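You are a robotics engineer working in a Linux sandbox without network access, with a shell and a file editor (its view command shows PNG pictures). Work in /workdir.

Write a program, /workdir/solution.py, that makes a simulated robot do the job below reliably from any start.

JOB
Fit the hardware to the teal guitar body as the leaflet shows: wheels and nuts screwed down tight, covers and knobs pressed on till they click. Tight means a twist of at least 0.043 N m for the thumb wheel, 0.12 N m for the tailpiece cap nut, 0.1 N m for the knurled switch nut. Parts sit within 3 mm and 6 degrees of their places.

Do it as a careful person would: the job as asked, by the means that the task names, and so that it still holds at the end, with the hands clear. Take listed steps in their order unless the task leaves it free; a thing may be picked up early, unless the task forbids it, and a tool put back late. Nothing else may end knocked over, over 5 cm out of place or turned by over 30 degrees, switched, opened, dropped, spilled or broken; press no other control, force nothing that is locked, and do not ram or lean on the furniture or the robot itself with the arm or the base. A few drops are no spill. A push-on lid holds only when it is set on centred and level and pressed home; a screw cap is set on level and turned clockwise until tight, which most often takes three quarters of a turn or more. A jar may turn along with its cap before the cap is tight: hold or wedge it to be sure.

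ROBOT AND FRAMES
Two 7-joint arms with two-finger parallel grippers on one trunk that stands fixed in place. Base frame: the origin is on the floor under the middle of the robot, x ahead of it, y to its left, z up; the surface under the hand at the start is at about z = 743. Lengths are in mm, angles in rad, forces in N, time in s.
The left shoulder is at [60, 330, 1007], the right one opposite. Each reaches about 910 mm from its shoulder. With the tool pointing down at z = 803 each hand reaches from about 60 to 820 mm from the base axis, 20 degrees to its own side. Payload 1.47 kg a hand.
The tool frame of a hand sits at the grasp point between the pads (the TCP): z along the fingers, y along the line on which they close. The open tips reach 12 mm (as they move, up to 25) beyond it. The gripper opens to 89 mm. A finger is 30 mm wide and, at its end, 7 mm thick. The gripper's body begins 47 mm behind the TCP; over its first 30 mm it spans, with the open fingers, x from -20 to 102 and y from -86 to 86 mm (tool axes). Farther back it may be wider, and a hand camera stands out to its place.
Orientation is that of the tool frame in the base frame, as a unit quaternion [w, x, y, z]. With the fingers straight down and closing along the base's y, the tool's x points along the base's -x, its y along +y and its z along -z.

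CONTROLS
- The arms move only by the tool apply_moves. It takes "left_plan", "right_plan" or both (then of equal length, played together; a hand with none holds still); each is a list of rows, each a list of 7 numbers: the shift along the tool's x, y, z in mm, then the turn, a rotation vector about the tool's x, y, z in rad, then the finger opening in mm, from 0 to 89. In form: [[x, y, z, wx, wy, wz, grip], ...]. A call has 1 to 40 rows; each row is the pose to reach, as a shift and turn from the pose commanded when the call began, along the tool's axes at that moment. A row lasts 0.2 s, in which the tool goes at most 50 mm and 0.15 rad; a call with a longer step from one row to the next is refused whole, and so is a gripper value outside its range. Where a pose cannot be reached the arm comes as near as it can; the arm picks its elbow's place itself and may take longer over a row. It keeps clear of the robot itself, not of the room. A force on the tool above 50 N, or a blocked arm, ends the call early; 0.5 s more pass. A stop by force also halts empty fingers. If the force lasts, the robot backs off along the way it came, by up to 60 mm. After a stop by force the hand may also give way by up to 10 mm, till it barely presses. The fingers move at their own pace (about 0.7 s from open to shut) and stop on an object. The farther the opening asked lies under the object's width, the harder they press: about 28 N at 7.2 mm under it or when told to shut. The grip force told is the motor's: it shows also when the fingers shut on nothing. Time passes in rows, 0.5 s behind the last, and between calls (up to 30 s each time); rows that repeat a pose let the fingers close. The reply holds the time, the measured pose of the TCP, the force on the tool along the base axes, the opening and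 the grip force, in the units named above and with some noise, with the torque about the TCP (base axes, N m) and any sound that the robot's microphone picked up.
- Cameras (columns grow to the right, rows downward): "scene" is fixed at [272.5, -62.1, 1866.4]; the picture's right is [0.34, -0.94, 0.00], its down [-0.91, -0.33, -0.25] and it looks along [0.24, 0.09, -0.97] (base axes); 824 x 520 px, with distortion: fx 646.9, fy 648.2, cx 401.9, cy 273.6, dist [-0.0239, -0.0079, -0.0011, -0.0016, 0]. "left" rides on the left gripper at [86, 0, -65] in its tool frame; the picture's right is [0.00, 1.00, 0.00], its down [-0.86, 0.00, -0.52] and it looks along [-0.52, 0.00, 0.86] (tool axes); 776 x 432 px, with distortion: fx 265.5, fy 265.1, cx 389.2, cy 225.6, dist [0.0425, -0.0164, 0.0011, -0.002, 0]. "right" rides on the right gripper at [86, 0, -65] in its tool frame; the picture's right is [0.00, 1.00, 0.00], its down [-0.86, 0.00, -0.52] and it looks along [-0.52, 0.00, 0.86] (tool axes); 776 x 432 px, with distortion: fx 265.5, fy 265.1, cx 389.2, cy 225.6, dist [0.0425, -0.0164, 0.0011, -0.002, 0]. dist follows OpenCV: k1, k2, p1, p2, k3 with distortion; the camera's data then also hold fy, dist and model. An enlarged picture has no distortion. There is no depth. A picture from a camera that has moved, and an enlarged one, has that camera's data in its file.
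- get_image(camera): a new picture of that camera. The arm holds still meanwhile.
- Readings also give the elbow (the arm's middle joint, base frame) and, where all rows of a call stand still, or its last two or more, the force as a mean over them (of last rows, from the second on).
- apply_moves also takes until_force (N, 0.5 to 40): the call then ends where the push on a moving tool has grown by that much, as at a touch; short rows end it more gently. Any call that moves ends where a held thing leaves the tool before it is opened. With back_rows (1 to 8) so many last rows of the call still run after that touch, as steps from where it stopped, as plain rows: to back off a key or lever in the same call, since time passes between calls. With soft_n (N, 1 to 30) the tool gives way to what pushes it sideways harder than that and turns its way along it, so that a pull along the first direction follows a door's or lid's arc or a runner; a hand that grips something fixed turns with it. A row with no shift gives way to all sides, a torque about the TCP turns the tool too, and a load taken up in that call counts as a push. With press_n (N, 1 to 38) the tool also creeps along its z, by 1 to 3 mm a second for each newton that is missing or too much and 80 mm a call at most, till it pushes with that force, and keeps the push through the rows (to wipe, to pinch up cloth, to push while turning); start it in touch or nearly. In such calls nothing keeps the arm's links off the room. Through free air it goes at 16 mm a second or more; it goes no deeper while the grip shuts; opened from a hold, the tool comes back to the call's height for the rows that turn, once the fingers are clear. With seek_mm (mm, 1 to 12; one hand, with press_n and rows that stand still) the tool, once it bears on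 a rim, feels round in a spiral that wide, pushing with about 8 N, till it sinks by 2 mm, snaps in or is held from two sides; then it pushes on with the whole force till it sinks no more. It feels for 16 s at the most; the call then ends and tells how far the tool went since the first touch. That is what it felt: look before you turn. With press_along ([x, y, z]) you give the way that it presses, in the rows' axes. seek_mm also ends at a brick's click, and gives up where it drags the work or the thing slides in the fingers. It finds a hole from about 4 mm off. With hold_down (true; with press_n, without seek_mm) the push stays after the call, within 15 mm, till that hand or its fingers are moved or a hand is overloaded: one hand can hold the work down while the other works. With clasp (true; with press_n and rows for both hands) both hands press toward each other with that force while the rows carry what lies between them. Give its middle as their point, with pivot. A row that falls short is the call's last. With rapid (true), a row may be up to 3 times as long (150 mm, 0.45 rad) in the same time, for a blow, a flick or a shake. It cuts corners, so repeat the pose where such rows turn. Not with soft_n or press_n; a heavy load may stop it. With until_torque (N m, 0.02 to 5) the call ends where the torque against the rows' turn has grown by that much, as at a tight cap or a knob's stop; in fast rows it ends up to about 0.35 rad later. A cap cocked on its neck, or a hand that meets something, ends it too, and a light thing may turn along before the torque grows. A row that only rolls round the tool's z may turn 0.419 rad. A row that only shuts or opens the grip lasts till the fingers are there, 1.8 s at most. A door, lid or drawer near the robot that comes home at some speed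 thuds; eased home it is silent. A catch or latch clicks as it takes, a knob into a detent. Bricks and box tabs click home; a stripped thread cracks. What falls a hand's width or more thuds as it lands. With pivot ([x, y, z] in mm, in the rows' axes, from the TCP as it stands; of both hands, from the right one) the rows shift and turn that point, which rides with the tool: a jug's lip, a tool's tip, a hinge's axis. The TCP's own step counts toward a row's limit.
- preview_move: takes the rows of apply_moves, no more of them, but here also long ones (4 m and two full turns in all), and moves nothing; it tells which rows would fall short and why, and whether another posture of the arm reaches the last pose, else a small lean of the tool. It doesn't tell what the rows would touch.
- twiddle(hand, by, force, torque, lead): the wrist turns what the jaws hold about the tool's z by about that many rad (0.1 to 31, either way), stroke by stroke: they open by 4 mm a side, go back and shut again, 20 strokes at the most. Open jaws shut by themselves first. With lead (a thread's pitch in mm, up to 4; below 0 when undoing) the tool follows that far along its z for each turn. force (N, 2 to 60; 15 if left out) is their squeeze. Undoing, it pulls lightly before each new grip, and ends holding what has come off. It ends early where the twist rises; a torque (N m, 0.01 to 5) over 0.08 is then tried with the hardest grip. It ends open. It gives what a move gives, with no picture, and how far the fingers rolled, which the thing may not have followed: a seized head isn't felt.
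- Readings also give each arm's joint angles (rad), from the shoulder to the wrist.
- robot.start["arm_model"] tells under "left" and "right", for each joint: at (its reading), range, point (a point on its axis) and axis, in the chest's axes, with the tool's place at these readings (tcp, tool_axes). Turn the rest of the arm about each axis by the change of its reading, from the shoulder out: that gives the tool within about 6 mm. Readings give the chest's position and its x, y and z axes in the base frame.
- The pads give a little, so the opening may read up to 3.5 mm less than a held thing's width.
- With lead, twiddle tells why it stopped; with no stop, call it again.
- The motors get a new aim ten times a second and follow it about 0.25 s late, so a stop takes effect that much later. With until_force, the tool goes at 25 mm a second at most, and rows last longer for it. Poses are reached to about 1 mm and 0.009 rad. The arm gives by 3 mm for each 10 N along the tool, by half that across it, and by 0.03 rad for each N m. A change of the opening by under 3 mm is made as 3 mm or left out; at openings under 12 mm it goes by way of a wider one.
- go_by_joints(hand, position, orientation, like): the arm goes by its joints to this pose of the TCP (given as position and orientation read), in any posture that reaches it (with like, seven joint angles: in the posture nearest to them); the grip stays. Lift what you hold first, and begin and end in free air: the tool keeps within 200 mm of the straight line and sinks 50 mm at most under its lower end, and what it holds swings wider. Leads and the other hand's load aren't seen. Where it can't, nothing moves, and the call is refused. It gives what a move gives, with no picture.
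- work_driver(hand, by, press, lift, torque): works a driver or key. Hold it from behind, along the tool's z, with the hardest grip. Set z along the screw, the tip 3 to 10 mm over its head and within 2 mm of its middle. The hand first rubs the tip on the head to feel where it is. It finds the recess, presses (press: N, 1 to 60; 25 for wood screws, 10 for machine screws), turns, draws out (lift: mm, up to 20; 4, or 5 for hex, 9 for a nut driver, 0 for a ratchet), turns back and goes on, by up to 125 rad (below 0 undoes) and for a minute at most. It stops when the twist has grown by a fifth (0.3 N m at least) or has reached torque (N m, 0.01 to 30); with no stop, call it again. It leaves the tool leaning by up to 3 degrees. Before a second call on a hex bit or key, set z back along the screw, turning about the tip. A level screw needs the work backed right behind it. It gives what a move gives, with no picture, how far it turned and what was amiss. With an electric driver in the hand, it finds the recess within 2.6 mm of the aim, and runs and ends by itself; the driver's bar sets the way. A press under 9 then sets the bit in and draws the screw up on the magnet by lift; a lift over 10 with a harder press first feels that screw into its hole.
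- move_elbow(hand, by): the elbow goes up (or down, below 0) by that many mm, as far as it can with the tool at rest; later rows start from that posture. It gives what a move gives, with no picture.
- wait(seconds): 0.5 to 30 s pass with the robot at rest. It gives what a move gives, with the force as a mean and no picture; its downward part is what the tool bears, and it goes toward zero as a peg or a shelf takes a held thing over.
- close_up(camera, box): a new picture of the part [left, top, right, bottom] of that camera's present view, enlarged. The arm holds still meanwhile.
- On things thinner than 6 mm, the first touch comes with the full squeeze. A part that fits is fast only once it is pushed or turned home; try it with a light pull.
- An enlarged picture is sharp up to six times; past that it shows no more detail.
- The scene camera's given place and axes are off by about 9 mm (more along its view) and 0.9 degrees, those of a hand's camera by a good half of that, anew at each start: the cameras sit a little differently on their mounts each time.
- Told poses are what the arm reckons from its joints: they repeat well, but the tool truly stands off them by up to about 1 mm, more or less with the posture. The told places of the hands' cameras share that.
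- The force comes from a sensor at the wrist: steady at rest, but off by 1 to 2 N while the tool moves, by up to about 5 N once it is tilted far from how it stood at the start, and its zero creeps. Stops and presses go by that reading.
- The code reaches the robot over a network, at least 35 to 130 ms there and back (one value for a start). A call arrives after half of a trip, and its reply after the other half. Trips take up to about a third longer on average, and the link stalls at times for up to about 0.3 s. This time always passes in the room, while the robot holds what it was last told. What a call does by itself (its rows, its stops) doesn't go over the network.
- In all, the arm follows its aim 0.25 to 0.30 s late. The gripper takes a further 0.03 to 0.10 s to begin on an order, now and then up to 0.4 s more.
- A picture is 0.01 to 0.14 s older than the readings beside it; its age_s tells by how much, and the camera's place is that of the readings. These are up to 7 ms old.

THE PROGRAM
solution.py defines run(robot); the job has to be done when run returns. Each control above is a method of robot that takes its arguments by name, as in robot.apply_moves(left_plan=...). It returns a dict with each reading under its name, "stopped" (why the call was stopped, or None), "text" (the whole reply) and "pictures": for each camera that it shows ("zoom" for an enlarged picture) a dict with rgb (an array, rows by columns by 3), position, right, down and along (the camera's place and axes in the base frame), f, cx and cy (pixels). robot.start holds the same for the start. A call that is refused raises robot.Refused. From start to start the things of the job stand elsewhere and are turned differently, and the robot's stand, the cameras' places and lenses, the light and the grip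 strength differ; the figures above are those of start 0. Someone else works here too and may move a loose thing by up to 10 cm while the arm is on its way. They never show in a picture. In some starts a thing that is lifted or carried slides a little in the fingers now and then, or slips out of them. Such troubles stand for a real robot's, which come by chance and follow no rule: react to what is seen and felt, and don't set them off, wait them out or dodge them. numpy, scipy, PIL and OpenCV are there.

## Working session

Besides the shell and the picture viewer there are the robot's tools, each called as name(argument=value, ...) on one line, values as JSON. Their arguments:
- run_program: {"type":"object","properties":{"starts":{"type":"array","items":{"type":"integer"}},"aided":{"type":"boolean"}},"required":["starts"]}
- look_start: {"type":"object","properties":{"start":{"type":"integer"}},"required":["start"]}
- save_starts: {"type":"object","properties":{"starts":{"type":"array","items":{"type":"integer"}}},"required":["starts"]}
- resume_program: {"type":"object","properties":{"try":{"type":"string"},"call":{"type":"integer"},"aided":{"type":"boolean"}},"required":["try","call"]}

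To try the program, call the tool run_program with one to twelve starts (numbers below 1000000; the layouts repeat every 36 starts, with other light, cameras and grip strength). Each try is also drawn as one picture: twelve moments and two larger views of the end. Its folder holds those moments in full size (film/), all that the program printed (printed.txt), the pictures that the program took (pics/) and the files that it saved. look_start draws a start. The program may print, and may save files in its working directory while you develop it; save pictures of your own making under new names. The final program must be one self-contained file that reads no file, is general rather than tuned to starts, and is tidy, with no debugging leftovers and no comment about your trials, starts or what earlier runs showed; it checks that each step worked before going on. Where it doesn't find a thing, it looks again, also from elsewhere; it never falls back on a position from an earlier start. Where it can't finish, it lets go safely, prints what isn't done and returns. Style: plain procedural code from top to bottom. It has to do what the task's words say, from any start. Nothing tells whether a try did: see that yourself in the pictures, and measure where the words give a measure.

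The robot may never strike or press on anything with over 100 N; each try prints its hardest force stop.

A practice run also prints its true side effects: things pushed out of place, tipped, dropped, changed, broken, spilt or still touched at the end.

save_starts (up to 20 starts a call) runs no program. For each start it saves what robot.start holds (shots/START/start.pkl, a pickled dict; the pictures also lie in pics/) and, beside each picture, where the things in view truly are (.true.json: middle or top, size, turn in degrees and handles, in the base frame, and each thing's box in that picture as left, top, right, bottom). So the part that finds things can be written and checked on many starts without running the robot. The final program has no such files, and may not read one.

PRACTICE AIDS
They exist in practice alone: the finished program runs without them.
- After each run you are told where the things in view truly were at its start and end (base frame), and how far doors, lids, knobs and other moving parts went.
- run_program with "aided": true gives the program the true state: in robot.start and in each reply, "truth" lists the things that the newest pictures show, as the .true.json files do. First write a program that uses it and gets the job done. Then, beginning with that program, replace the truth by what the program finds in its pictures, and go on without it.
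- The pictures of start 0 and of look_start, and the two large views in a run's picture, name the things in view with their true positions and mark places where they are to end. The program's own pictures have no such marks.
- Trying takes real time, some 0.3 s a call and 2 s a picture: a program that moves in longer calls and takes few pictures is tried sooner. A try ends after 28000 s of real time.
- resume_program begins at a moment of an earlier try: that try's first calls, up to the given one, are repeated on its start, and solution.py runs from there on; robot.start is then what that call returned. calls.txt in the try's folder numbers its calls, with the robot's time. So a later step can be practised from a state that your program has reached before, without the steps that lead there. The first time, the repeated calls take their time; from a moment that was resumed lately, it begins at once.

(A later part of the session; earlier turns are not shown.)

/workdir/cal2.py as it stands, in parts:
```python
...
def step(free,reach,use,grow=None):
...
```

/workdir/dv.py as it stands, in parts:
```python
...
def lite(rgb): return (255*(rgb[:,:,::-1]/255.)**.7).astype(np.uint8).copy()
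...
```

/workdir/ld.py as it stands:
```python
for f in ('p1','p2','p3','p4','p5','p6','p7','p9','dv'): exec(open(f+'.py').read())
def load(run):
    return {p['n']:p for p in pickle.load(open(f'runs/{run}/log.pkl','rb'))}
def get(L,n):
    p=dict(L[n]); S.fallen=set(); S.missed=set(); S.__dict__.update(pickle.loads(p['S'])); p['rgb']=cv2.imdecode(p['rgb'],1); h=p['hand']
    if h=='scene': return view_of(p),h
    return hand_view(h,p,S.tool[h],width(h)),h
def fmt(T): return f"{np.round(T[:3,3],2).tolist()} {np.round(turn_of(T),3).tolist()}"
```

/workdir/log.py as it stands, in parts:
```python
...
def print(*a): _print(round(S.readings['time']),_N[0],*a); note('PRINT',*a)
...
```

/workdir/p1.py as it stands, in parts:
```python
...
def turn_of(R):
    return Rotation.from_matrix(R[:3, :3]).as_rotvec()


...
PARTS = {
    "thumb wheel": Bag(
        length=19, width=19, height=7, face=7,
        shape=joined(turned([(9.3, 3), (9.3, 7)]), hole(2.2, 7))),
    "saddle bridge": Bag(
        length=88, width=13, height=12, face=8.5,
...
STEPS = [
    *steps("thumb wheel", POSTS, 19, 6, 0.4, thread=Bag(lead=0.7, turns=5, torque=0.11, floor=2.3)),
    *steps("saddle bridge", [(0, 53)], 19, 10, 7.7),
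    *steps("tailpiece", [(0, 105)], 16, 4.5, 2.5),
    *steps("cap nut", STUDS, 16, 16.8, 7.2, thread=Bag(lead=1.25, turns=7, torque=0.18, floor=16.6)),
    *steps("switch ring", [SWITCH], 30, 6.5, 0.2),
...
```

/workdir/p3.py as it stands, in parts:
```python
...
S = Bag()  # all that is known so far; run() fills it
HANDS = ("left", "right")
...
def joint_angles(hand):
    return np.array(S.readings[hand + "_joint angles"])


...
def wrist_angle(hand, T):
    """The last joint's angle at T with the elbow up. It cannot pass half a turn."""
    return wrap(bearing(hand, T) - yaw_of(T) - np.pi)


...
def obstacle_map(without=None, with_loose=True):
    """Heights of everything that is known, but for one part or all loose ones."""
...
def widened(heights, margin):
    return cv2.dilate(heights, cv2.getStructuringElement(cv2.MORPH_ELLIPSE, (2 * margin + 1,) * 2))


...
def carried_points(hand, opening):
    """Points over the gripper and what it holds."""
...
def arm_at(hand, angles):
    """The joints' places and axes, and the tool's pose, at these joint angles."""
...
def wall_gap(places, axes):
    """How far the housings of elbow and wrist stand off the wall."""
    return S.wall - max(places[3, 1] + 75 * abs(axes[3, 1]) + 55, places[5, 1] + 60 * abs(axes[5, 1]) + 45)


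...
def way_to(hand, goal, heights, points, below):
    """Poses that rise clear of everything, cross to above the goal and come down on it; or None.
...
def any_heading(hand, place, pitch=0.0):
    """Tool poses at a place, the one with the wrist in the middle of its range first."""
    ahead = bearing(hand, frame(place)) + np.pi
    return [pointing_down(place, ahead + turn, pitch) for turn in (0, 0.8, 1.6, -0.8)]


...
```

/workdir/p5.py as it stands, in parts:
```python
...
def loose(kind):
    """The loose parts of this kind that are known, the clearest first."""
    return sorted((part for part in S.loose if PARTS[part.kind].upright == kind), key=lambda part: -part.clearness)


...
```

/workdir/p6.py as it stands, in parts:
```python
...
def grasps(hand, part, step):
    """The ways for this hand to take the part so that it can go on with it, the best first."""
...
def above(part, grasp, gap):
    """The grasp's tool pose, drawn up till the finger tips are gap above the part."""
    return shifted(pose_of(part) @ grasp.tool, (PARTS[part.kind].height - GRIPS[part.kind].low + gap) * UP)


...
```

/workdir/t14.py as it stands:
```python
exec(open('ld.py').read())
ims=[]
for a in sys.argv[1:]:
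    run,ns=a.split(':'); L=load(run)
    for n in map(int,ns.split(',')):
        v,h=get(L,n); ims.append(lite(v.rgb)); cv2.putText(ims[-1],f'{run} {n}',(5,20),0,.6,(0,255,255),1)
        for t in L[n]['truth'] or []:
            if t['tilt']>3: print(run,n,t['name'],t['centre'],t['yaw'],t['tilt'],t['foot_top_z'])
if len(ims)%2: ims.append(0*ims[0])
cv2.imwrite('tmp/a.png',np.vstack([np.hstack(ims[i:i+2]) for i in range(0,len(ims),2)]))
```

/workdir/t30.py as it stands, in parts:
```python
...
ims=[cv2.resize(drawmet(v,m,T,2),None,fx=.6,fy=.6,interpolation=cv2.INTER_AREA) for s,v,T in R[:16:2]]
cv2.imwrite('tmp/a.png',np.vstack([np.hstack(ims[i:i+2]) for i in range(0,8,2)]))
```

View /workdir/runs/031_start15/film.png

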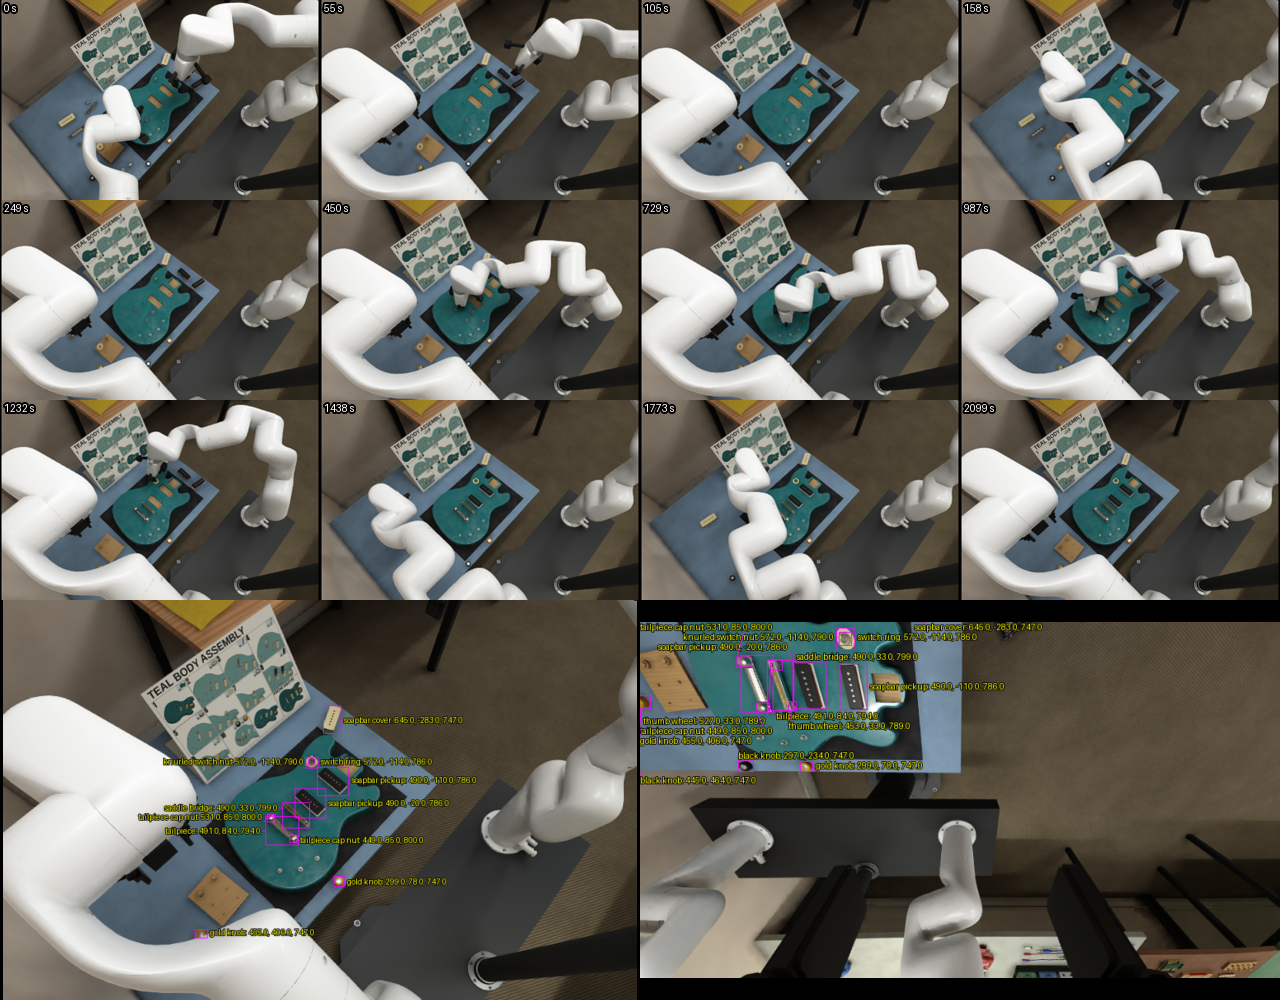

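```bash
cd /workdir && cat > t31.py <<'E'
exec(open('ld.py').read())
run=sys.argv[1]; L=load(run)
for n in map(int,sys.argv[2:]):
    k=max(i for i in L if i<=n); get(L,k); step=STEPS[len(S.fitted)]
    print(n,k,L[k]['tag'],'truth',[(t['name'],t['centre'],t['tilt'],t['yaw']) for t in L[k]['truth'] or [] if step.kind.split()[-1] in t['name']])
    for part in S.loose:
        line=f'   {part.kind} {part.clearness:.2f} {fmt(part.pose)}'
        if PARTS[part.kind].upright==step.kind:
            o={h:grasps(h,part,step) for h in HANDS}; line+=str({h:(len(g),round(g[0].cost),g[0].pitch) if g else None for h,g in o.items()})
        print(line)
E
python3 t31.py 031_start15 637 638 681 | cut -c1-220; ./tr 031_start15 596 682 150 | grep -v "survey" | head -40
```

```text
637 637 look<survey<survey_from<search truth [('soapbar cover', [762.0, 361.0, 747.0], 0, 171.0), ('soapbar cover', [645.0, -283.0, 747.0], 0, 26.0)]
   cover 0.66 [644.99, -283.42, 739.41] [-0.002, 0.009, 2.019]{'left': None, 'right': None}
   gold knob 0.94 [298.3, 77.4, 739.82] [-0.0, -0.0, -0.0]
   gold knob 0.94 [455.12, 404.33, 739.79] [0.0, -0.0, 0.0]
   black knob 0.81 [297.3, 232.87, 739.8] [-0.002, -0.001, -0.0]
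   black knob 0.88 [443.07, 463.95, 739.72] [0.0, -0.0, -0.0]
   cover 0.94 [761.52, 361.05, 739.84] [0.0, -0.001, 1.423]{'left': None, 'right': None}
   cover on its side 0.67 [420.34, 227.19, 742.71] [-0.216, 0.005, 0.001]{'left': (3, 97, 0), 'right': (6, 102, 0.15)}
   cover on its side 0.71 [515.85, 255.8, 747.71] [0.007, -0.095, -3.044]{'left': (3, 92, 0), 'right': (4, 167, 0.15)}
   cover on its side 0.74 [620.34, 227.76, 742.72] [0.014, -0.337, -3.119]{'left': (3, 91, 0), 'right': None}
   cover on its side 0.76 [655.45, 193.71, 742.75] [0.182, 0.13, 1.563]{'left': (6, 96, 0), 'right': None}
   pickup on its head 0.52 [476.35, 310.15, 749.92] [-0.072, -0.125, 1.632]
   pickup on its head 0.54 [524.4, 340.2, 747.71] [0.01, -0.042, 0.083]
   pickup on its head 0.53 [529.94, 283.1, 747.71] [-0.005, -0.045, 0.098]
   pickup on its head 0.80 [517.89, 13.41, 798.52] [-0.027, -0.023, 0.032]
   pickup on its side 0.55 [504.37, 41.14, 785.09] [0.01, 0.055, 3.135]
638 638 look<survey<survey_from<search truth [('soapbar cover', [762.0, 361.0, 747.0], 0, 171.0), ('soapbar cover', [645.0, -283.0, 747.0], 0, 26.0)]
   cover 0.66 [644.99, -283.42, 739.41] [-0.002, 0.009, 2.019]{'left': None, 'right': None}
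   gold knob 0.94 [298.3, 77.4, 739.82] [-0.0, -0.0, -0.0]
   gold knob 0.94 [455.12, 404.33, 739.79] [0.0, -0.0, 0.0]
   black knob 0.81 [297.3, 232.87, 739.8] [-0.002, -0.001, -0.0]
   black knob 0.88 [443.07, 463.95, 739.72] [0.0, -0.0, -0.0]
   cover 0.94 [761.52, 361.05, 739.84] [0.0, -0.001, 1.423]{'left': None, 'right': None}
   cover on its side 0.67 [420.34, 227.19, 742.71] [-0.216, 0.005, 0.001]{'left': (3, 97, 0), 'right': (6, 102, 0.15)}
   cover on its side 0.71 [515.85, 255.8, 747.71] [0.007, -0.095, -3.044]{'left': (3, 92, 0), 'right': (4, 167, 0.15)}
   cover on its side 0.74 [620.34, 227.76, 742.72] [0.014, -0.337, -3.119]{'left': (3, 91, 0), 'right': None}
   cover on its side 0.76 [655.45, 193.71, 742.75] [0.182, 0.13, 1.563]{'left': (6, 96, 0), 'right': None}
   pickup on its head 0.52 [476.35, 310.15, 749.92] [-0.072, -0.125, 1.632]
   pickup on its head 0.54 [524.4, 340.2, 747.71] [0.01, -0.042, 0.083]
   pickup on its head 0.53 [529.94, 283.1, 747.71] [-0.005, -0.045, 0.098]
   pickup on its head 0.80 [517.89, 13.41, 798.52] [-0.027, -0.023, 0.032]
   pickup on its side 0.55 [504.37, 41.14, 785.09] [0.01, 0.055, 3.135]
   pickup 0.55 [509.62, 53.36, 794.42] [0.011, -0.912, 2.99]
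681 681 look<survey<survey_from<search truth [('soapbar cover', [762.0, 361.0, 747.0], 0, 171.0), ('soapbar cover', [645.0, -283.0, 747.0], 0, 26.0)]
   gold knob 0.94 [298.3, 77.4, 739.82] [-0.0, -0.0, -0.0]
   gold knob 0.94 [455.12, 404.33, 739.79] [0.0, -0.0, 0.0]
   black knob 0.81 [297.3, 232.87, 739.8] [-0.002, -0.001, -0.0]
   black knob 0.88 [443.07, 463.95, 739.72] [0.0, -0.0, -0.0]
   cover on its side 0.76 [655.45, 193.71, 742.75] [0.182, 0.13, 1.563]{'left': (6, 96, 0), 'right': None}
   pickup on its head 0.80 [517.89, 13.41, 798.52] [-0.027, -0.023, 0.032]
   cover 1.00 [761.57, 361.4, 739.81] [-0.0, -0.0, 1.423]{'left': None, 'right': None}
   cover on its side 0.72 [510.19, 369.98, 747.7] [0.067, -0.009, 0.094]{'left': None, 'right': None}
   cover on its side 0.59 [506.26, 255.02, 747.8] [-0.26, -0.031, 0.098]{'left': (3, 193, 0), 'right': (2, 262, 0.15)}
   cover on its side 0.76 [655.66, 80.33, 742.72] [0.171, 0.142, 1.564]{'left': None, 'right': None}
   pickup on its head 0.60 [624.81, 227.83, 742.71] [-0.004, -0.007, 0.006]
   pickup on its head 0.53 [476.61, 315.57, 749.92] [-0.088, -0.109, 1.655]
   pickup on its head 0.52 [525.32, 288.88, 749.89] [0.021, 0.079, 0.075]
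   cover on its side 0.79 [509.51, 355.82, 747.72] [-0.009, 0.101, -3.045]{'left': None, 'right': None}
   pickup on its side 0.52 [475.42, 225.51, 743.01] [-0.398, 0.012, 0.0]
   pickup on its head 0.65 [526.59, 55.95, 804.99] [0.023, -0.004, -3.116]
596 1384.3 l travel [721.9,304.6,791.8] F [-0.3,-0.9,-1.0] w 27.2 r5 the held thing left the tool; the commanded pose is now the measured one
PRINT the left hand was stopped on its way: r5 the held thing left the tool; the commanded pose is now the measured one
597 1385.3 l pause [722.3,304.5,791.9] F [-0.5,-0.7,-0.7] w 27.2 
PRINT the cover has slipped out of the fingers
598 1386.8 l travel [721.5,304.5,841.8] F [-0.7,-0.6,-1.2] w 27.2 
599 1390.0 l travel [490.3,-19.9,840.6] F [-0.5,-0.6,-0.8] w 65.2 
   > see_body True 0.75 [490.16,-20.08,785.16] [0.002,-0.001,0.001]
   > inspect cover share 0.47 None TRUTH []
602 1393.9 l travel [660.7,304.5,959.6] F [-0.8,-0.5,-0.9] w 88.8 
PRINT no hand can get at the cover
639 1460.9 l travel [489.6,-19.7,840.9] F [-0.4,-0.8,-0.7] w 64.8 
   > see_body True 0.76 [490.17,-19.93,785.44] [0.001,-0.001,0.002]
   > inspect cover share 0.49 None TRUTH []
642 1462.3 l travel [489.2,-19.5,853.4] F [-0.5,-0.9,-0.7] w 64.8 
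643 1465.3 l travel [661.0,360.5,959.5] F [-0.9,-0.4,-0.6] w 88.8 
PRINT no hand can get at the cover
682 1569.9 l travel [490.3,-20.0,841.1] F [-0.8,-1.0,-0.7] w 64.8 
```

```bash
cd /workdir && ./tr 031_start19 370 1040 150 | grep "see_again\|PRINT\|approach" | head -50;  python3 t31.py 031_start19 434 492 | cut -c1-200 | grep -v "knob\|cover\|pickup\|switch"
```

```text
   > see_again cap nut change 0.23 clear 1.00 [422.34,208.82,740.12] [-0.001,0.0,-0.0]
PRINT the right hand was stopped on its way: r9 the held thing left the tool; the commanded pose is now the measured one
PRINT the cap nut has slipped out of the fingers
   > approach cap nut on its side right cost 103 pitch -0.3 opening 28.9 [494.26,131.12,742.53] [0.002,-0.008,-1.329]
PRINT the cap nut on its side is not where it was
   > approach cap nut on its side left cost 40 pitch 0.95 opening 30.9 [493.76,135.26,742.48] [0.095,-0.079,1.796]
   > see_again cap nut on its side change 2.56 clear 0.75 [494.55,133.9,742.44] [-0.012,0.026,1.809]
   > see_again cap nut on its side change 25.08 clear 0.91 [494.78,132.44,742.82] [0.006,-0.011,-1.332]
PRINT the cap nut on its side has moved
   > approach cap nut on its side right cost 101 pitch 0 opening 28.9 [494.78,132.44,742.82] [0.006,-0.011,-1.332]
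   > see_again cap nut change 62.06 clear 0.91 [494.19,133.76,741.68] [-0.289,-0.016,0.002]
   > approach cap nut right cost 4 pitch 0 opening 30.9 [494.19,133.76,741.68] [-0.289,-0.016,0.002]
   > see_again cap nut on its side change 66.91 clear 0.91 [494.82,133.6,743.18] [-0.01,-0.011,1.785]
   > approach cap nut on its side left cost 52 pitch -0.6 opening 28.9 [494.82,133.6,743.18] [-0.01,-0.011,1.785]
   > see_again cap nut on its side change 1.16 clear 0.94 [494.48,132.96,742.72] [-0.032,0.023,1.805]
   > see_again cap nut on its side change 24.41 clear 0.94 [494.48,132.58,743.59] [-0.006,0.015,-1.323]
PRINT the cap nut on its side has moved
   > approach cap nut on its side right cost 97 pitch 0 opening 28.9 [494.48,132.58,743.59] [-0.006,0.015,-1.323]
   > see_again cap nut change 62.56 clear 0.94 [493.9,134.05,741.68] [-0.262,-0.003,0.0]
   > approach cap nut right cost 3 pitch 0 opening 30.9 [493.9,134.05,741.68] [-0.262,-0.003,0.0]
   > see_again cap nut on its side change 67.89 clear 0.94 [493.91,131.85,742.29] [0.01,0.114,1.818]
   > approach cap nut on its side left cost 80 pitch 0.8 opening 24.9 [493.91,131.85,742.29] [0.01,0.114,1.818]
   > see_again cap nut on its side change 24.38 clear 0.94 [494.65,131.88,742.69] [-0.025,-0.009,-1.325]
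   > approach cap nut on its side right cost 98 pitch -0.3 opening 30.9 [494.65,131.88,742.69] [-0.025,-0.009,-1.325]
PRINT the cap nut on its side is not where it was
   > approach cap nut on its side right cost 41 pitch -0.6 opening 30.9 [246.5,100.58,739.49] [-0.004,0.004,1.606]
PRINT the cap nut on its side is not where it was
   > approach cap nut on its side right cost 107 pitch 0 opening 28.9 [493.76,133.22,742.45] [0.068,0.107,-1.281]
PRINT the cap nut on its side is not where it was
   > approach cap nut on its side right cost 41 pitch -0.6 opening 30.9 [245.46,100.8,739.49] [-0.005,0.004,1.608]
PRINT the cap nut on its side is not where it was
   > approach cap nut on its side right cost 107 pitch 0 opening 28.9 [494.32,133.51,742.46] [0.072,0.111,-1.283]
PRINT the cap nut on its side is not where it was
   > approach cap nut on its side left cost 44 pitch -0.6 opening 30.9 [246.46,99.64,739.49] [-0.003,-0.003,-1.532]
PRINT the cap nut on its side is not where it was
   > approach cap nut on its side right cost 47 pitch -0.6 opening 28.9 [493.76,135.71,742.49] [0.12,-0.114,1.843]
   > see_again cap nut on its side change 27.45 clear 0.94 [495.32,131.93,743.39] [0.006,0.01,-1.335]
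   > approach cap nut on its side right cost 97 pitch 0 opening 28.9 [495.32,131.93,743.39] [0.006,0.01,-1.335]
   > see_again cap nut change 63.21 clear 0.94 [494.06,134.02,741.66] [-0.276,-0.023,0.003]
   > approach cap nut right cost 4 pitch 0 opening 30.9 [494.06,134.02,741.66] [-0.276,-0.023,0.003]
   > see_again cap nut on its side change 67.03 clear 0.94 [494.33,133.63,743.26] [0.006,-0.002,1.794]
   > approach cap nut on its side left cost 41 pitch 0.95 opening 30.9 [494.33,133.63,743.26] [0.006,-0.002,1.794]
   > see_again cap nut on its side change 25.22 clear 0.94 [494.85,132.03,742.64] [0.002,-0.006,-1.33]
PRINT the cap nut on its side does not lie still
   > approach cap nut on its side right cost 101 pitch 0 opening 28.9 [494.85,132.03,742.64] [0.002,-0.006,-1.33]
   > see_again cap nut change 62.56 clear 0.94 [494.12,134.0,741.61] [-0.302,-0.022,0.003]
   > approach cap nut right cost 5 pitch 0 opening 30.9 [494.12,134.0,741.61] [-0.302,-0.022,0.003]
   > see_again cap nut on its side change 64.67 clear 0.94 [495.04,131.62,743.25] [-0.014,-0.012,-1.341]
   > approach cap nut on its side right cost 97 pitch 0 opening 28.9 [495.04,131.62,743.25] [-0.014,-0.012,-1.341]
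   > see_again cap nut change 63.21 clear 0.94 [493.82,133.79,741.63] [-0.28,-0.021,0.003]
   cap nut on its side 0.85 [494.26, 131.12, 742.53] [0.002, -0.008, -1.329]{'left': (3, 100, -0.3), 'right': (3, 103, -0.3)}
   cap nut on its side 0.65 [246.99, 83.9, 739.49] [-0.003, 0.004, 1.539]{'left': (8, 48, -0.6), 'right': (5, 41, -0.6)}
   cap nut on its side 0.72 [325.81, 81.26, 739.5] [0.002, 0.007, 1.54]{'left': (8, 64, -0.6), 'right': (5, 58, -0.6)}
   cap nut on its side 0.69 [493.76, 135.26, 742.48] [0.095, -0.079, 1.796]{'left': (9, 40, 0.95), 'right': (5, 76, -0.45)}
```

```bash
cd /workdir && cat > t32.py <<'E'
exec(open('ld.py').read()); exec(open('ds.py').read())
L=load('031_start19'); ims=[]
for n,p in L.items():
    if n>430 and 'see_again' in p['tag'] and len(ims)<15:
        v,h=get(L,n); im=lite(v.rgb)[:,172:604]; im=cv2.resize(im,(310,310),interpolation=cv2.INTER_AREA); cv2.putText(im,f'{n} {h[0]} {v.f:.0f}',(3,14),0,.5,(0,255,255),1); ims.append(im)
cv2.imwrite('tmp/a.png',np.vstack([np.hstack(ims[i:i+5]) for i in range(0,15,5)]))
E
python3 t32.py
```

```text
(no output)
```

View /workdir/tmp/a.png

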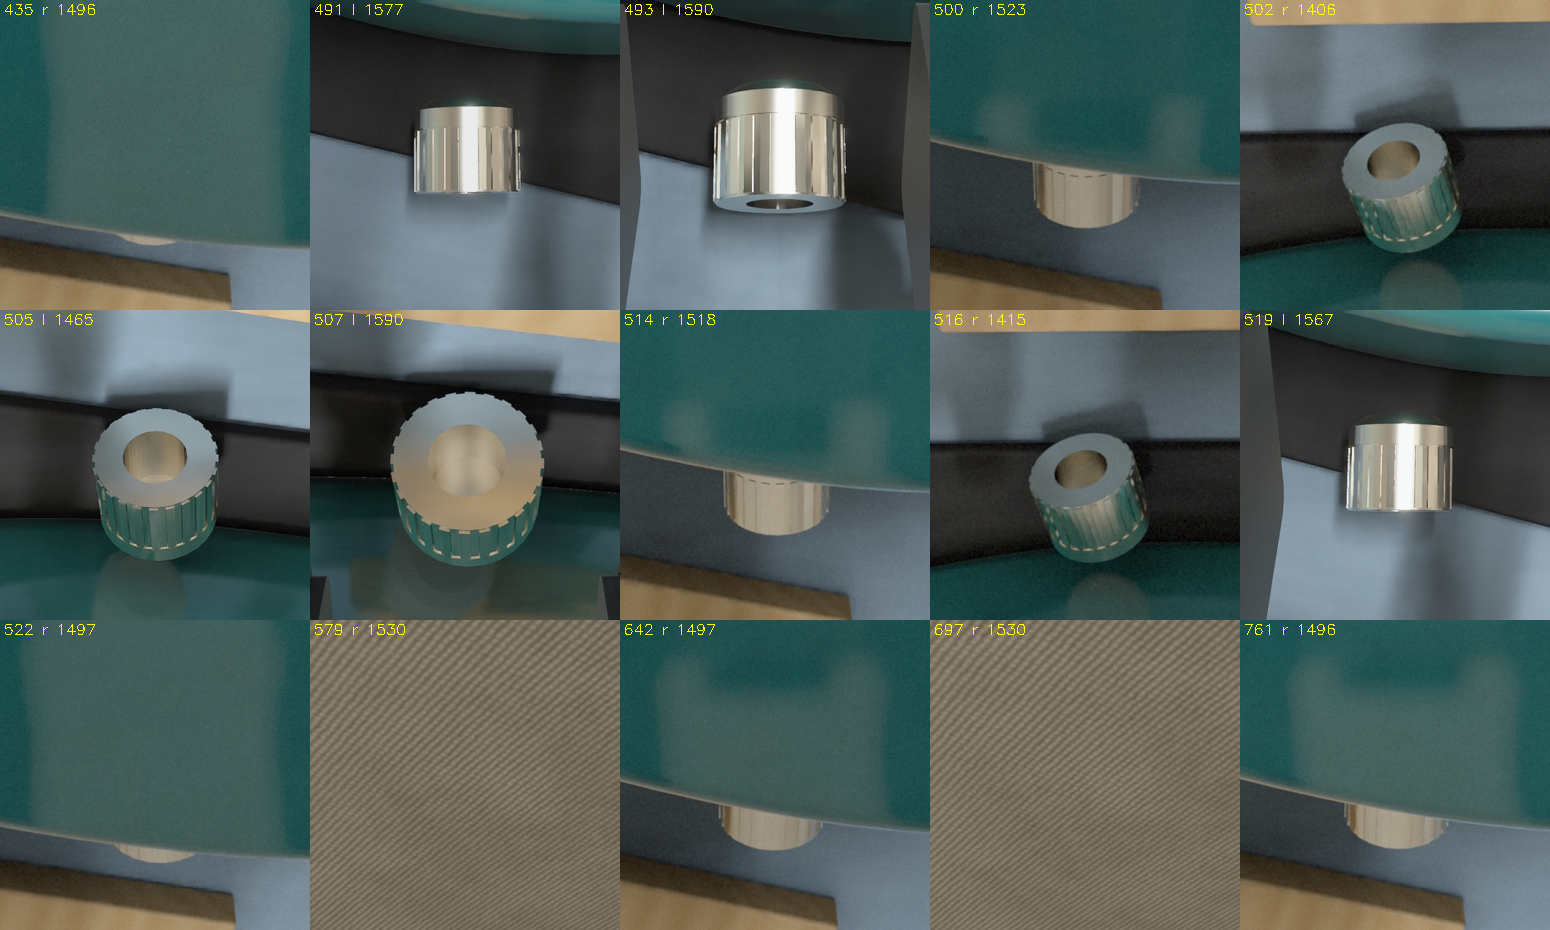

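```bash
cd /workdir
python3 t14.py 031_start13:541 031_start14:458 031_start15:174 031_start17:298; ./tr 031_start17 375 400 190; python3 t31.py 031_start8 560 | cut -c1-200; ./tr 031_start8 558 600 150 | grep -v survey | head
```

```text
375 820.2 r settle_on [532.1,34.3,832.3] F [0.0,0.1,-0.4] w 16.6 
376 821.6 r lower [531.5,34.8,828.6] F [-0.3,0.5,-0.4] w 16.3 r4 TOUCH
377 822.6 r lower [531.5,34.8,828.6] F [-1.4,0.8,2.8] w 16.3 
   > ease_down True [40.63,105.38,14.11] [0.002,-0.003,-2.357]
378 824.5 r catch_thread [531.5,34.6,828.5] F [-2.0,0.4,4.3] w 16.3 
379 825.3 r rise [531.5,34.6,828.5] F [0.6,2.7,-0.5] w 16.3 
   > catch_thread False
380 826.4 r rise [531.5,34.6,828.5] F [4.1,5.8,-8.4] w 16.3 
381 828.2 r settle_on [530.6,33.5,832.0] F [1.5,4.4,-10.9] w 16.3 
382 829.5 r settle_on [530.5,33.4,832.4] F [1.2,4.9,-11.9] w 16.6 
383 830.7 r settle_on [530.5,33.4,832.5] F [0.8,3.4,-11.4] w 16.6 
384 831.9 r settle_on [530.4,33.4,832.5] F [-0.8,3.3,-12.1] w 16.6 
   > aim share 0.83 hand [0.68,0.27,32.15] [0.003,-0.027,0.0] body [491.16,-71.33,785.42] [0.003,-0.002,-0.001] part-on-body [40.1,105.28,14.56] [-0.025,-0.009,-2.352]
386 833.4 r settle_on [530.1,32.8,832.6] F [1.8,5.2,-14.2] w 16.6 
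387 834.6 r settle_on [529.8,31.0,832.7] F [0.4,3.4,-14.9] w 16.6 
388 835.9 r settle_on [530.3,30.7,832.8] F [1.3,2.9,-16.4] w 16.6 
389 837.1 r settle_on [531.1,30.0,834.5] F [-1.7,-2.2,-18.8] w 16.6 
390 838.3 r lower [538.7,36.2,852.1] F [0.0,0.7,-0.4] w 7.8 r3 the held thing left the tool; the commanded pose is now the measured one
PRINT the cap nut has slipped out of the fingers
391 839.8 r travel [538.9,37.0,852.7] F [-0.1,0.4,-0.2] w 46.6 
PRINT the right hand does not get where it should
392 841.4 r travel [531.3,34.7,855.8] F [-0.2,0.1,-0.3] w 46.6 
   > see_body True 0.75 [491.39,-72.85,785.25] [0.003,-0.002,-0.01]
   > inspect cap nut share 0.94 [40.97,105.03,15.48] [-0.012,0.008,0.0] TRUTH [('ap nut',[533.0,32.0,808.0],20.0,0,[800.0,815.0])]
395 842.9 r settle_on [533.2,31.9,847.3] F [-0.1,0.1,-0.1] w 24.8 
396 845.4 r lower [533.0,31.6,829.9] F [0.0,0.1,0.0] w 24.8 
397 864.1 twiddle r screw [532.8,31.3,829.1] F [-0.1,0.0,-0.3] w 25.5 fingers rolled: 6.283 | strokes: 3
398 869.7 r settle_on [532.9,31.1,829.1] F [0.0,0.2,-0.4] w 25.5 
399 888.4 twiddle r screw [533.5,32.4,827.8] F [0.0,0.4,-0.3] w 25.5 fingers rolled: 6.283 | strokes: 3
400 894.0 r settle_on [532.7,31.8,828.1] F [0.0,0.3,0.0] w 25.5 
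560 559 look<inspect truth [('soapbar cover', [490.0, -121.0, 793.0], 0, 90.0), ('soapbar cover', [490.0, -210.0, 793.0], 0, 90.0)]
   black knob 0.90 [683.55, 297.89, 739.12] [-0.0, -0.0, -0.0]
   black knob 0.87 [376.41, 230.43, 739.16] [0.0, -0.0, -0.0]
   gold knob 0.94 [457.64, 351.24, 739.15] [-0.0, -0.0, -0.0]
   gold knob 0.97 [326.32, 186.36, 739.22] [0.0, 0.0, -0.0]
   > see_body True 0.70 [489.07,-119.74,784.26] [-0.001,0.0,-0.005]
   > inspect cover share 0.78 [0.07,-89.93,0.65] [-0.013,0.004,-0.001] TRUTH [(' cover',[490.0,-210.0,793.0],90.0,0,[786.0,800.0])]
CHECKPOINT 12 black knob 559
560 1348.6 r travel [429.7,-330.9,1269.6] F [-0.2,0.0,0.4] w 65.2 
PRINT no hand can get at the black knob
561 1355.4 l travel [659.4,294.0,959.5] F [-0.4,-0.7,0.2] w 88.8 
575 1369.0 l travel [684.1,298.8,818.8] F [0.3,-0.9,0.3] w 48.8 
   > approach black knob left cost 0 pitch 0 opening 39 [684.13,298.54,740.08] [0.0,0.0,-0.0]
   > see_again black knob change 0.75 clear 1.00 [684.65,298.97,740.37] [0.0,0.0,-0.0]
577 1370.5 l settle_on [684.4,298.4,783.5] F [0.2,-0.7,0.0] w 38.8 
```

View /workdir/tmp/a.png

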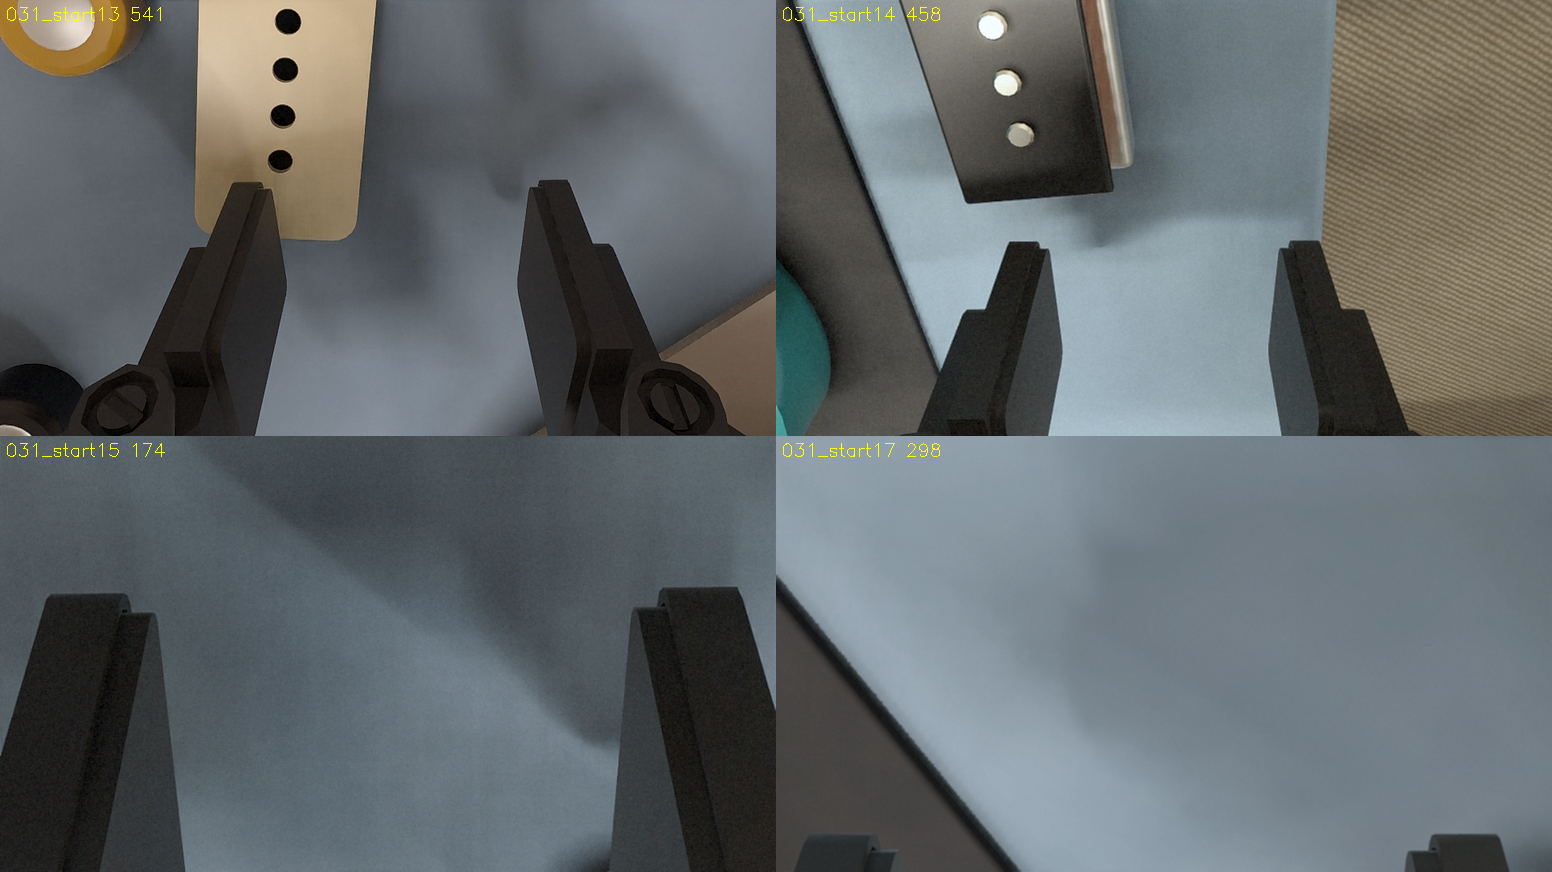

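```bash
cd /workdir && cat t14.py; grep -h "catch_thread\|> ease_down" runs/031_start17/trace.txt | head -30 | cut -c1-150; for s in runs/031_*; do echo $s $(grep -c "catch_thread False" $s/trace.txt) $(grep -c "ease_down False" $s/trace.txt); done
```

```text
exec(open('ld.py').read())
ims=[]
for a in sys.argv[1:]:
    run,ns=a.split(':'); L=load(run)
    for n in map(int,ns.split(',')):
        v,h=get(L,n); ims.append(lite(v.rgb)); cv2.putText(ims[-1],f'{run} {n}',(5,20),0,.6,(0,255,255),1)
        for t in L[n]['truth'] or []:
            if t['tilt']>3: print(run,n,t['name'],t['centre'],t['yaw'],t['tilt'],t['foot_top_z'])
if len(ims)%2: ims.append(0*ims[0])
cv2.imwrite('tmp/a.png',np.vstack([np.hstack(ims[i:i+2]) for i in range(0,len(ims),2)]))
   > ease_down True [-37.25, 53.27, 2.84] [0.004, -0.003, 2.878]
185 225.4 apply_m l catch_thread<seat [452.9, -16.9, 814.7] F [0.5, -0.1, -0.1] M [0.03, 0.04, 0.01] w 18.9 hd 2.28 j3/7 0.319 -0.019 gap 187 
186 226.3 apply_m l rise<catch_thread<seat [452.9, -16.9, 814.7] F [1.7, -1.7, -5.1] M [0.01, -0.01, 0.0] w 18.9 hd 2.28 j3/7 0.319 -0.017 gap 187 
   > catch_thread True
   > ease_down True [36.71, 52.8, 2.49] [0.001, -0.002, 2.878]
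227 379.9 apply_m l catch_thread<seat [527.1, -17.7, 813.6] F [-2.4, 0.4, 0.4] M [-0.03, 0.02, 0.02] w 18.9 hd 2.28 j3/7 0.302 -0.084 gap 192 
228 380.7 apply_m l rise<catch_thread<seat [527.1, -17.7, 813.6] F [0.8, -1.3, -4.5] M [-0.06, -0.02, 0.01] w 18.9 hd 2.28 j3/7 0.3 -0.082 gap 191 
   > catch_thread True
   > ease_down True [0.34, 52.64, 7.65] [-0.005, 0.002, -0.0]
   > ease_down True [0.12, 105.06, 2.72] [0.002, 0.001, -0.004]
   > ease_down True [-41.0, 105.21, 15.57] [0.003, -0.003, 2.878]
334 627.3 apply_m l catch_thread<seat [449.4, 34.1, 829.9] F [-0.5, -0.2, -0.3] M [-0.04, -0.02, 0.0] w 16.3 hd 2.28 j3/7 0.257 -0.202 gap 154 
335 628.2 apply_m l rise<catch_thread<seat [449.4, 34.1, 829.9] F [1.2, -1.1, -5.3] M [-0.07, -0.08, 0.01] w 16.3 hd 2.28 j3/7 0.255 -0.201 gap 154 
   > catch_thread True
   > ease_down True [40.63, 105.38, 14.11] [0.002, -0.003, -2.357]
378 824.5 apply_m r catch_thread<seat [531.5, 34.6, 828.5] F [-2.0, 0.4, 4.3] M [-0.07, 0.06, 0.0] w 16.3 hd -2.95 j3/7 -0.075 0.447 gap 86 
379 825.3 apply_m r rise<catch_thread<seat [531.5, 34.6, 828.5] F [0.6, 2.7, -0.5] M [0.04, 0.0, -0.01] w 16.3 hd -2.95 j3/7 -0.075 0.447 gap 86 
   > catch_thread False
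   > ease_down True [82.59, -94.2, 3.92] [0.004, -0.002, 2.882]
   > ease_down True [82.03, -93.99, 7.74] [0.004, 0.0, -2.884]
457 1098.0 apply_m r catch_thread<seat [572.6, -168.4, 819.4] F [0.4, 0.2, 0.4] M [-0.07, 0.03, -0.02] w 19.2 hd 2.79 j3/7 -0.154 0.768 gap 86 
458 1098.9 apply_m r rise<catch_thread<seat [572.6, -168.4, 819.4] F [2.2, 1.1, -4.4] M [-0.04, 0.0, -0.03] w 19.2 hd 2.79 j3/7 -0.154 0.768 gap 86 
   > catch_thread True
   > ease_down True [-0.22, -0.09, -9.47] [0.0, 0.004, 0.002]
   > ease_down True [-0.02, -89.86, -9.26] [-0.007, -0.001, -3.141]
   > ease_down True [0.46, 0.02, 2.18] [-0.001, 0.003, 3.141]
   > ease_down True [0.18, -90.47, 2.39] [0.001, -0.001, 0.002]
   > ease_down True [-71.94, 185.88, 3.1] [-0.001, 0.001, 3.138]
   > ease_down True [-106.81, 147.87, 3.13] [-0.005, -0.001, 2.885]
   > ease_down True [-117.83, 99.67, 3.4] [0.008, -0.0, -2.357]
runs/031_start0 0 5
runs/031_start11 0 0
runs/031_start13 0 0
runs/031_start14 0 1
runs/031_start15 0 1
runs/031_start16 0 8
runs/031_start17 1 3
runs/031_start18 0 1
runs/031_start19 0 3
runs/031_start5 0 0
runs/031_start6 0 4
runs/031_start8 0 1
```

```bash
cd /workdir && for s in runs/031_*; do awk -v s=$s '/CHECKPOINT/{k=$2" "$3" "$4} /ease_down (False|True)/{ if ($3=="False") {n++; out=out" "$4$5$6} else if (n) {print s,k,n,out,"->",$4$5$6; n=0; out=""} }' $s/trace.txt; done | cut -c6-260; cat > t33.py <<'E'
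exec(open('ld.py').read())
L=load('031_start8'); get(L,559); S.__dict__.update(pickle.load(open('runs/031_start8/state_559.pkl','rb')))
step=STEPS[12]; part=loose('black knob')[0]; G=grasps('left',part,step); print(fmt(S.aimed['left']),joint_angles('left'),S.wall,len(grasps('right',part,step)))
_r=rehearse; out=[]
def rehearse(h,p,H):
    r=_r(h,p,H); out.append(None if r is None else round(r[0])); return r
H=widened(obstacle_map(),10); print(wall_gap(*arm_at('left',joint_angles('left'))[:2]))
for g in G: out=[]; w=way_to('left',above(part,g,40),H,carried_points('left',49),50); print(round(g.turn,2),g.pitch,round(wrist_angle('left',above(part,g,40)),2),w is not None,out)
E
python3 t33.py
```

```text
031_start0 8 pickup 444 1  [0.23,0.05,-1.61] -> [0.1,0.0,-8.89]
031_start0 12 black knob 3  [-72.1,186.12,10.03] [-72.2,186.13,10.05] [-71.38,185.91,10.53] -> [-72.35,186.03,2.84]
031_start0 14 black knob 1  [-117.39,98.65,11.02] -> [-117.75,98.92,3.49]
031_start14 9 pickup 454 1  [0.22,-90.43,-2.18] -> [-0.07,-90.3,-8.95]
031_start15 8 pickup 476 1  [-0.32,0.02,-1.88] -> [-0.08,-0.2,-9.43]
031_start16 12 black knob 5  [-72.08,186.03,10.03] [-72.71,185.86,9.97] [-71.53,185.84,10.08] [-72.52,186.08,10.12] [-72.12,186.42,10.22] -> [-71.95,185.78,2.44]
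031_start16 13 gold knob 3  [-107.37,147.92,10.26] [-106.79,147.99,10.14] [-106.44,148.39,10.42] -> [-107.24,147.87,3.13]
031_start17 15 gold knob 3  [-104.91,49.96,10.49] [-104.69,49.94,10.6] [-104.97,49.93,10.31] -> [-105.41,49.99,3.16]
031_start18 12 black knob 1  [-71.99,186.34,10.26] -> [-71.9,185.57,3.08]
031_start19 1 thumb wheel 3  [36.41,53.13,8.29] [36.66,53.08,16.7] [37.03,53.05,16.97] -> [36.07,53.32,1.5]
031_start6 13 gold knob 3  [-106.72,147.64,10.05] [-106.51,148.47,10.45] [-106.38,148.25,10.38] -> [-107.69,147.69,2.69]
031_start6 15 gold knob 1  [-104.61,49.96,10.69] -> [-105.13,50.23,3.44]
031_start8 8 pickup 448 1  [0.27,0.51,-0.99] -> [-0.01,0.17,-8.98]
[430.49, 329.44, 1270.07] [3.142, 0.007, -0.004] [-0.236 -0.126  0.201  1.264  0.028  2.004 -0.019] 484.12783229440066 0
31.13803104333897
3.4 0 -0.31 False [10, 8, 10, 10, 7, 5, 6, 7, 3, 1, 2, 4]
3.67 0 -0.58 False [11, 6, 11, 10, 8, 3, 6, 7, 4, -1, 2, 4]
3.14 0 -0.05 False [10, 10, 10, 9, 6, 6, 6, 6, 3, 3, 3, 3]
3.93 0 -0.84 False [11, 5, 12, 10, 8, 1, 6, 7, 4, -2, 2, 4]
2.88 0 0.21 False [9, 11, 9, 3, 6, 8, 6, 0, 2, 4, 3, -3]
4.19 0 -1.1 False [11, 3, 12, 10, 9, 0, 6, 7, 4, -4, 1, 4]
2.62 0 0.47 False [8, 13, 8, -2, 5, 10, 6, -6, 2, 6, 4, -9]
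4.45 0 -1.36 False [11, 1, 13, 10, 9, -2, 6, 7, 5, -6, 1, 4]
2.36 0 0.73 False [7, 14, 7, -8, 4, 11, 6, -11, 2, 8, 4, -15]
4.71 0 -1.62 False [11, -1, 13, 10, 10, -4, 6, 7, 5, -8, 0, 4]
```

```bash
cd /workdir && cat >> t33.py <<'E'
print('posture test')
T0=any_heading('left',(490,165,1020))[0]
def ik(a,goal):
    for _ in range(30):
        places,axes,T=arm_at('left',a); miss=np.r_[goal[:3,3]-T[:3,3],turn_of(goal@inv(T))]; a=a+.5*pinv(np.c_[np.cross(axes,T[:3,3]-places),axes].T)@miss
    return a
a=ik(joint_angles('left'),T0)
for j3 in (.4,.2,0,-.2,-.4,-.6):
    b=a.copy(); b[[0,2,4]]=b[0]+b[2]-j3,j3,0; b=ik(b,T0); S.readings['left_joint angles']=b; S.aimed['left']=T0; res=[]
    for P in ((684,298),(450,420),(330,350),(790,300),(600,400)):
        out=[]; way_to('left',any_heading('left',(*P,790))[0],H,carried_points('left',49),20); res.append(max([o for o in out if o is not None],default=None))
    print(j3,b.round(2),res)
E
python3 t33.py | sed -n '/posture/,$p'; ./tr 031_start16 560 640 170 | awk '/CHECKPOINT 12/{f=1} f' | grep -v "aim\|approach\|see_again" | sed -n 8,40p
```

```text
posture test
0.4 [-0.05 -0.06  0.4   1.95  0.03  1.25 -0.02] [10, None, 39, None, None]
0.2 [ 0.16 -0.06  0.2   1.95  0.01  1.25 -0.01] [31, None, 25, None, None]
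0 [ 0.36 -0.06  0.01  1.95  0.    1.25 -0.  ] [45, None, 10, None, None]
-0.2 [ 0.56 -0.06 -0.19  1.95 -0.01  1.25  0.01] [45, None, -8, None, None]
-0.4 [ 0.76 -0.06 -0.39  1.95 -0.03  1.25  0.02] [45, None, -27, None, None]
-0.6 [ 0.96 -0.07 -0.58  1.95 -0.04  1.25  0.03] [45, None, -47, None, None]
569 1370.8 r pause [280.3,204.6,769.3] F [-0.1,0.8,-0.9] w 24.8 
570 1372.2 r rise [280.3,204.5,789.0] F [-0.2,0.7,-1.3] w 24.8 
571 1375.4 r travel [368.3,116.7,838.2] F [-0.2,1.2,-1.1] w 24.8 
   > see_body True 0.67 [440.13,-69.92,785.87] [0.001,-0.001,-0.001]
574 1377.1 r settle_on [367.8,116.2,830.7] F [0.0,1.1,-0.6] w 24.8 
576 1378.3 r settle_on [368.1,116.8,828.4] F [-0.1,0.9,-1.0] w 24.8 
577 1379.7 r lower [368.2,116.9,825.3] F [-0.4,0.6,-0.7] w 24.8 r4 TOUCH
578 1380.8 r lower [368.1,116.8,825.2] F [-0.3,0.8,-0.7] w 24.8 r3 TOUCH
579 1381.9 r lower [368.1,116.6,825.1] F [-0.4,0.7,-0.9] w 24.8 r3 TOUCH
   > ease_down False [-72.08,186.03,10.03] [0.005,-0.001,-2.093]
580 1382.9 r rise [368.5,117.6,831.0] F [-0.4,0.9,-1.1] w 24.8 
581 1383.9 r settle_on [368.4,117.4,830.7] F [-0.1,0.7,-1.1] w 24.8 
583 1385.1 r settle_on [368.3,116.3,828.6] F [-0.3,0.6,-1.2] w 24.8 
584 1386.3 r settle_on [368.6,117.2,828.6] F [-0.3,0.7,-1.1] w 24.8 
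585 1387.5 r settle_on [368.0,116.2,827.7] F [-0.3,0.8,-1.1] w 24.8 
586 1388.8 r settle_on [367.5,116.5,827.9] F [-0.3,0.6,-1.0] w 24.8 
587 1390.3 r lower [367.4,116.7,825.2] F [-0.2,0.7,-0.9] w 24.8 r4 TOUCH
588 1391.4 r lower [367.3,116.6,825.1] F [-0.2,0.7,-1.0] w 24.8 r3 TOUCH
589 1392.5 r lower [367.3,116.6,825.0] F [-0.1,0.7,-1.0] w 24.8 r3 TOUCH
   > ease_down False [-72.71,185.86,9.97] [0.001,-0.002,-2.093]
590 1393.5 r rise [367.6,116.3,830.4] F [-0.5,0.6,-1.4] w 24.8 
591 1394.5 r settle_on [367.6,116.4,830.2] F [-0.2,0.6,-1.2] w 24.8 
593 1395.7 r settle_on [369.2,116.9,828.2] F [-0.4,0.8,-1.0] w 24.8 
594 1396.9 r settle_on [368.8,116.7,828.1] F [-0.4,0.7,-1.3] w 24.8 
595 1398.3 r lower [368.6,116.5,825.1] F [-0.3,0.4,-1.1] w 24.8 r4 TOUCH
596 1399.4 r lower [368.6,116.5,825.1] F [-0.4,0.6,-0.9] w 24.8 r3 TOUCH
597 1400.5 r lower [368.6,116.4,825.1] F [-0.3,0.7,-0.9] w 24.8 r3 TOUCH
   > ease_down False [-71.53,185.84,10.08] [-0.003,-0.004,-2.093]
598 1401.5 r rise [368.4,116.3,830.9] F [-0.4,0.4,-1.2] w 24.8 
599 1402.5 r settle_on [367.5,116.7,830.7] F [-0.4,0.7,-1.3] w 24.8 
601 1403.7 r settle_on [367.5,116.4,828.1] F [-0.3,0.8,-0.9] w 24.8 
602 1405.1 r lower [367.5,116.5,825.2] F [-0.3,0.7,-0.6] w 24.8 r4 TOUCH
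603 1406.2 r lower [367.5,116.4,825.2] F [-0.1,0.8,-0.8] w 24.8 r3 TOUCH
```

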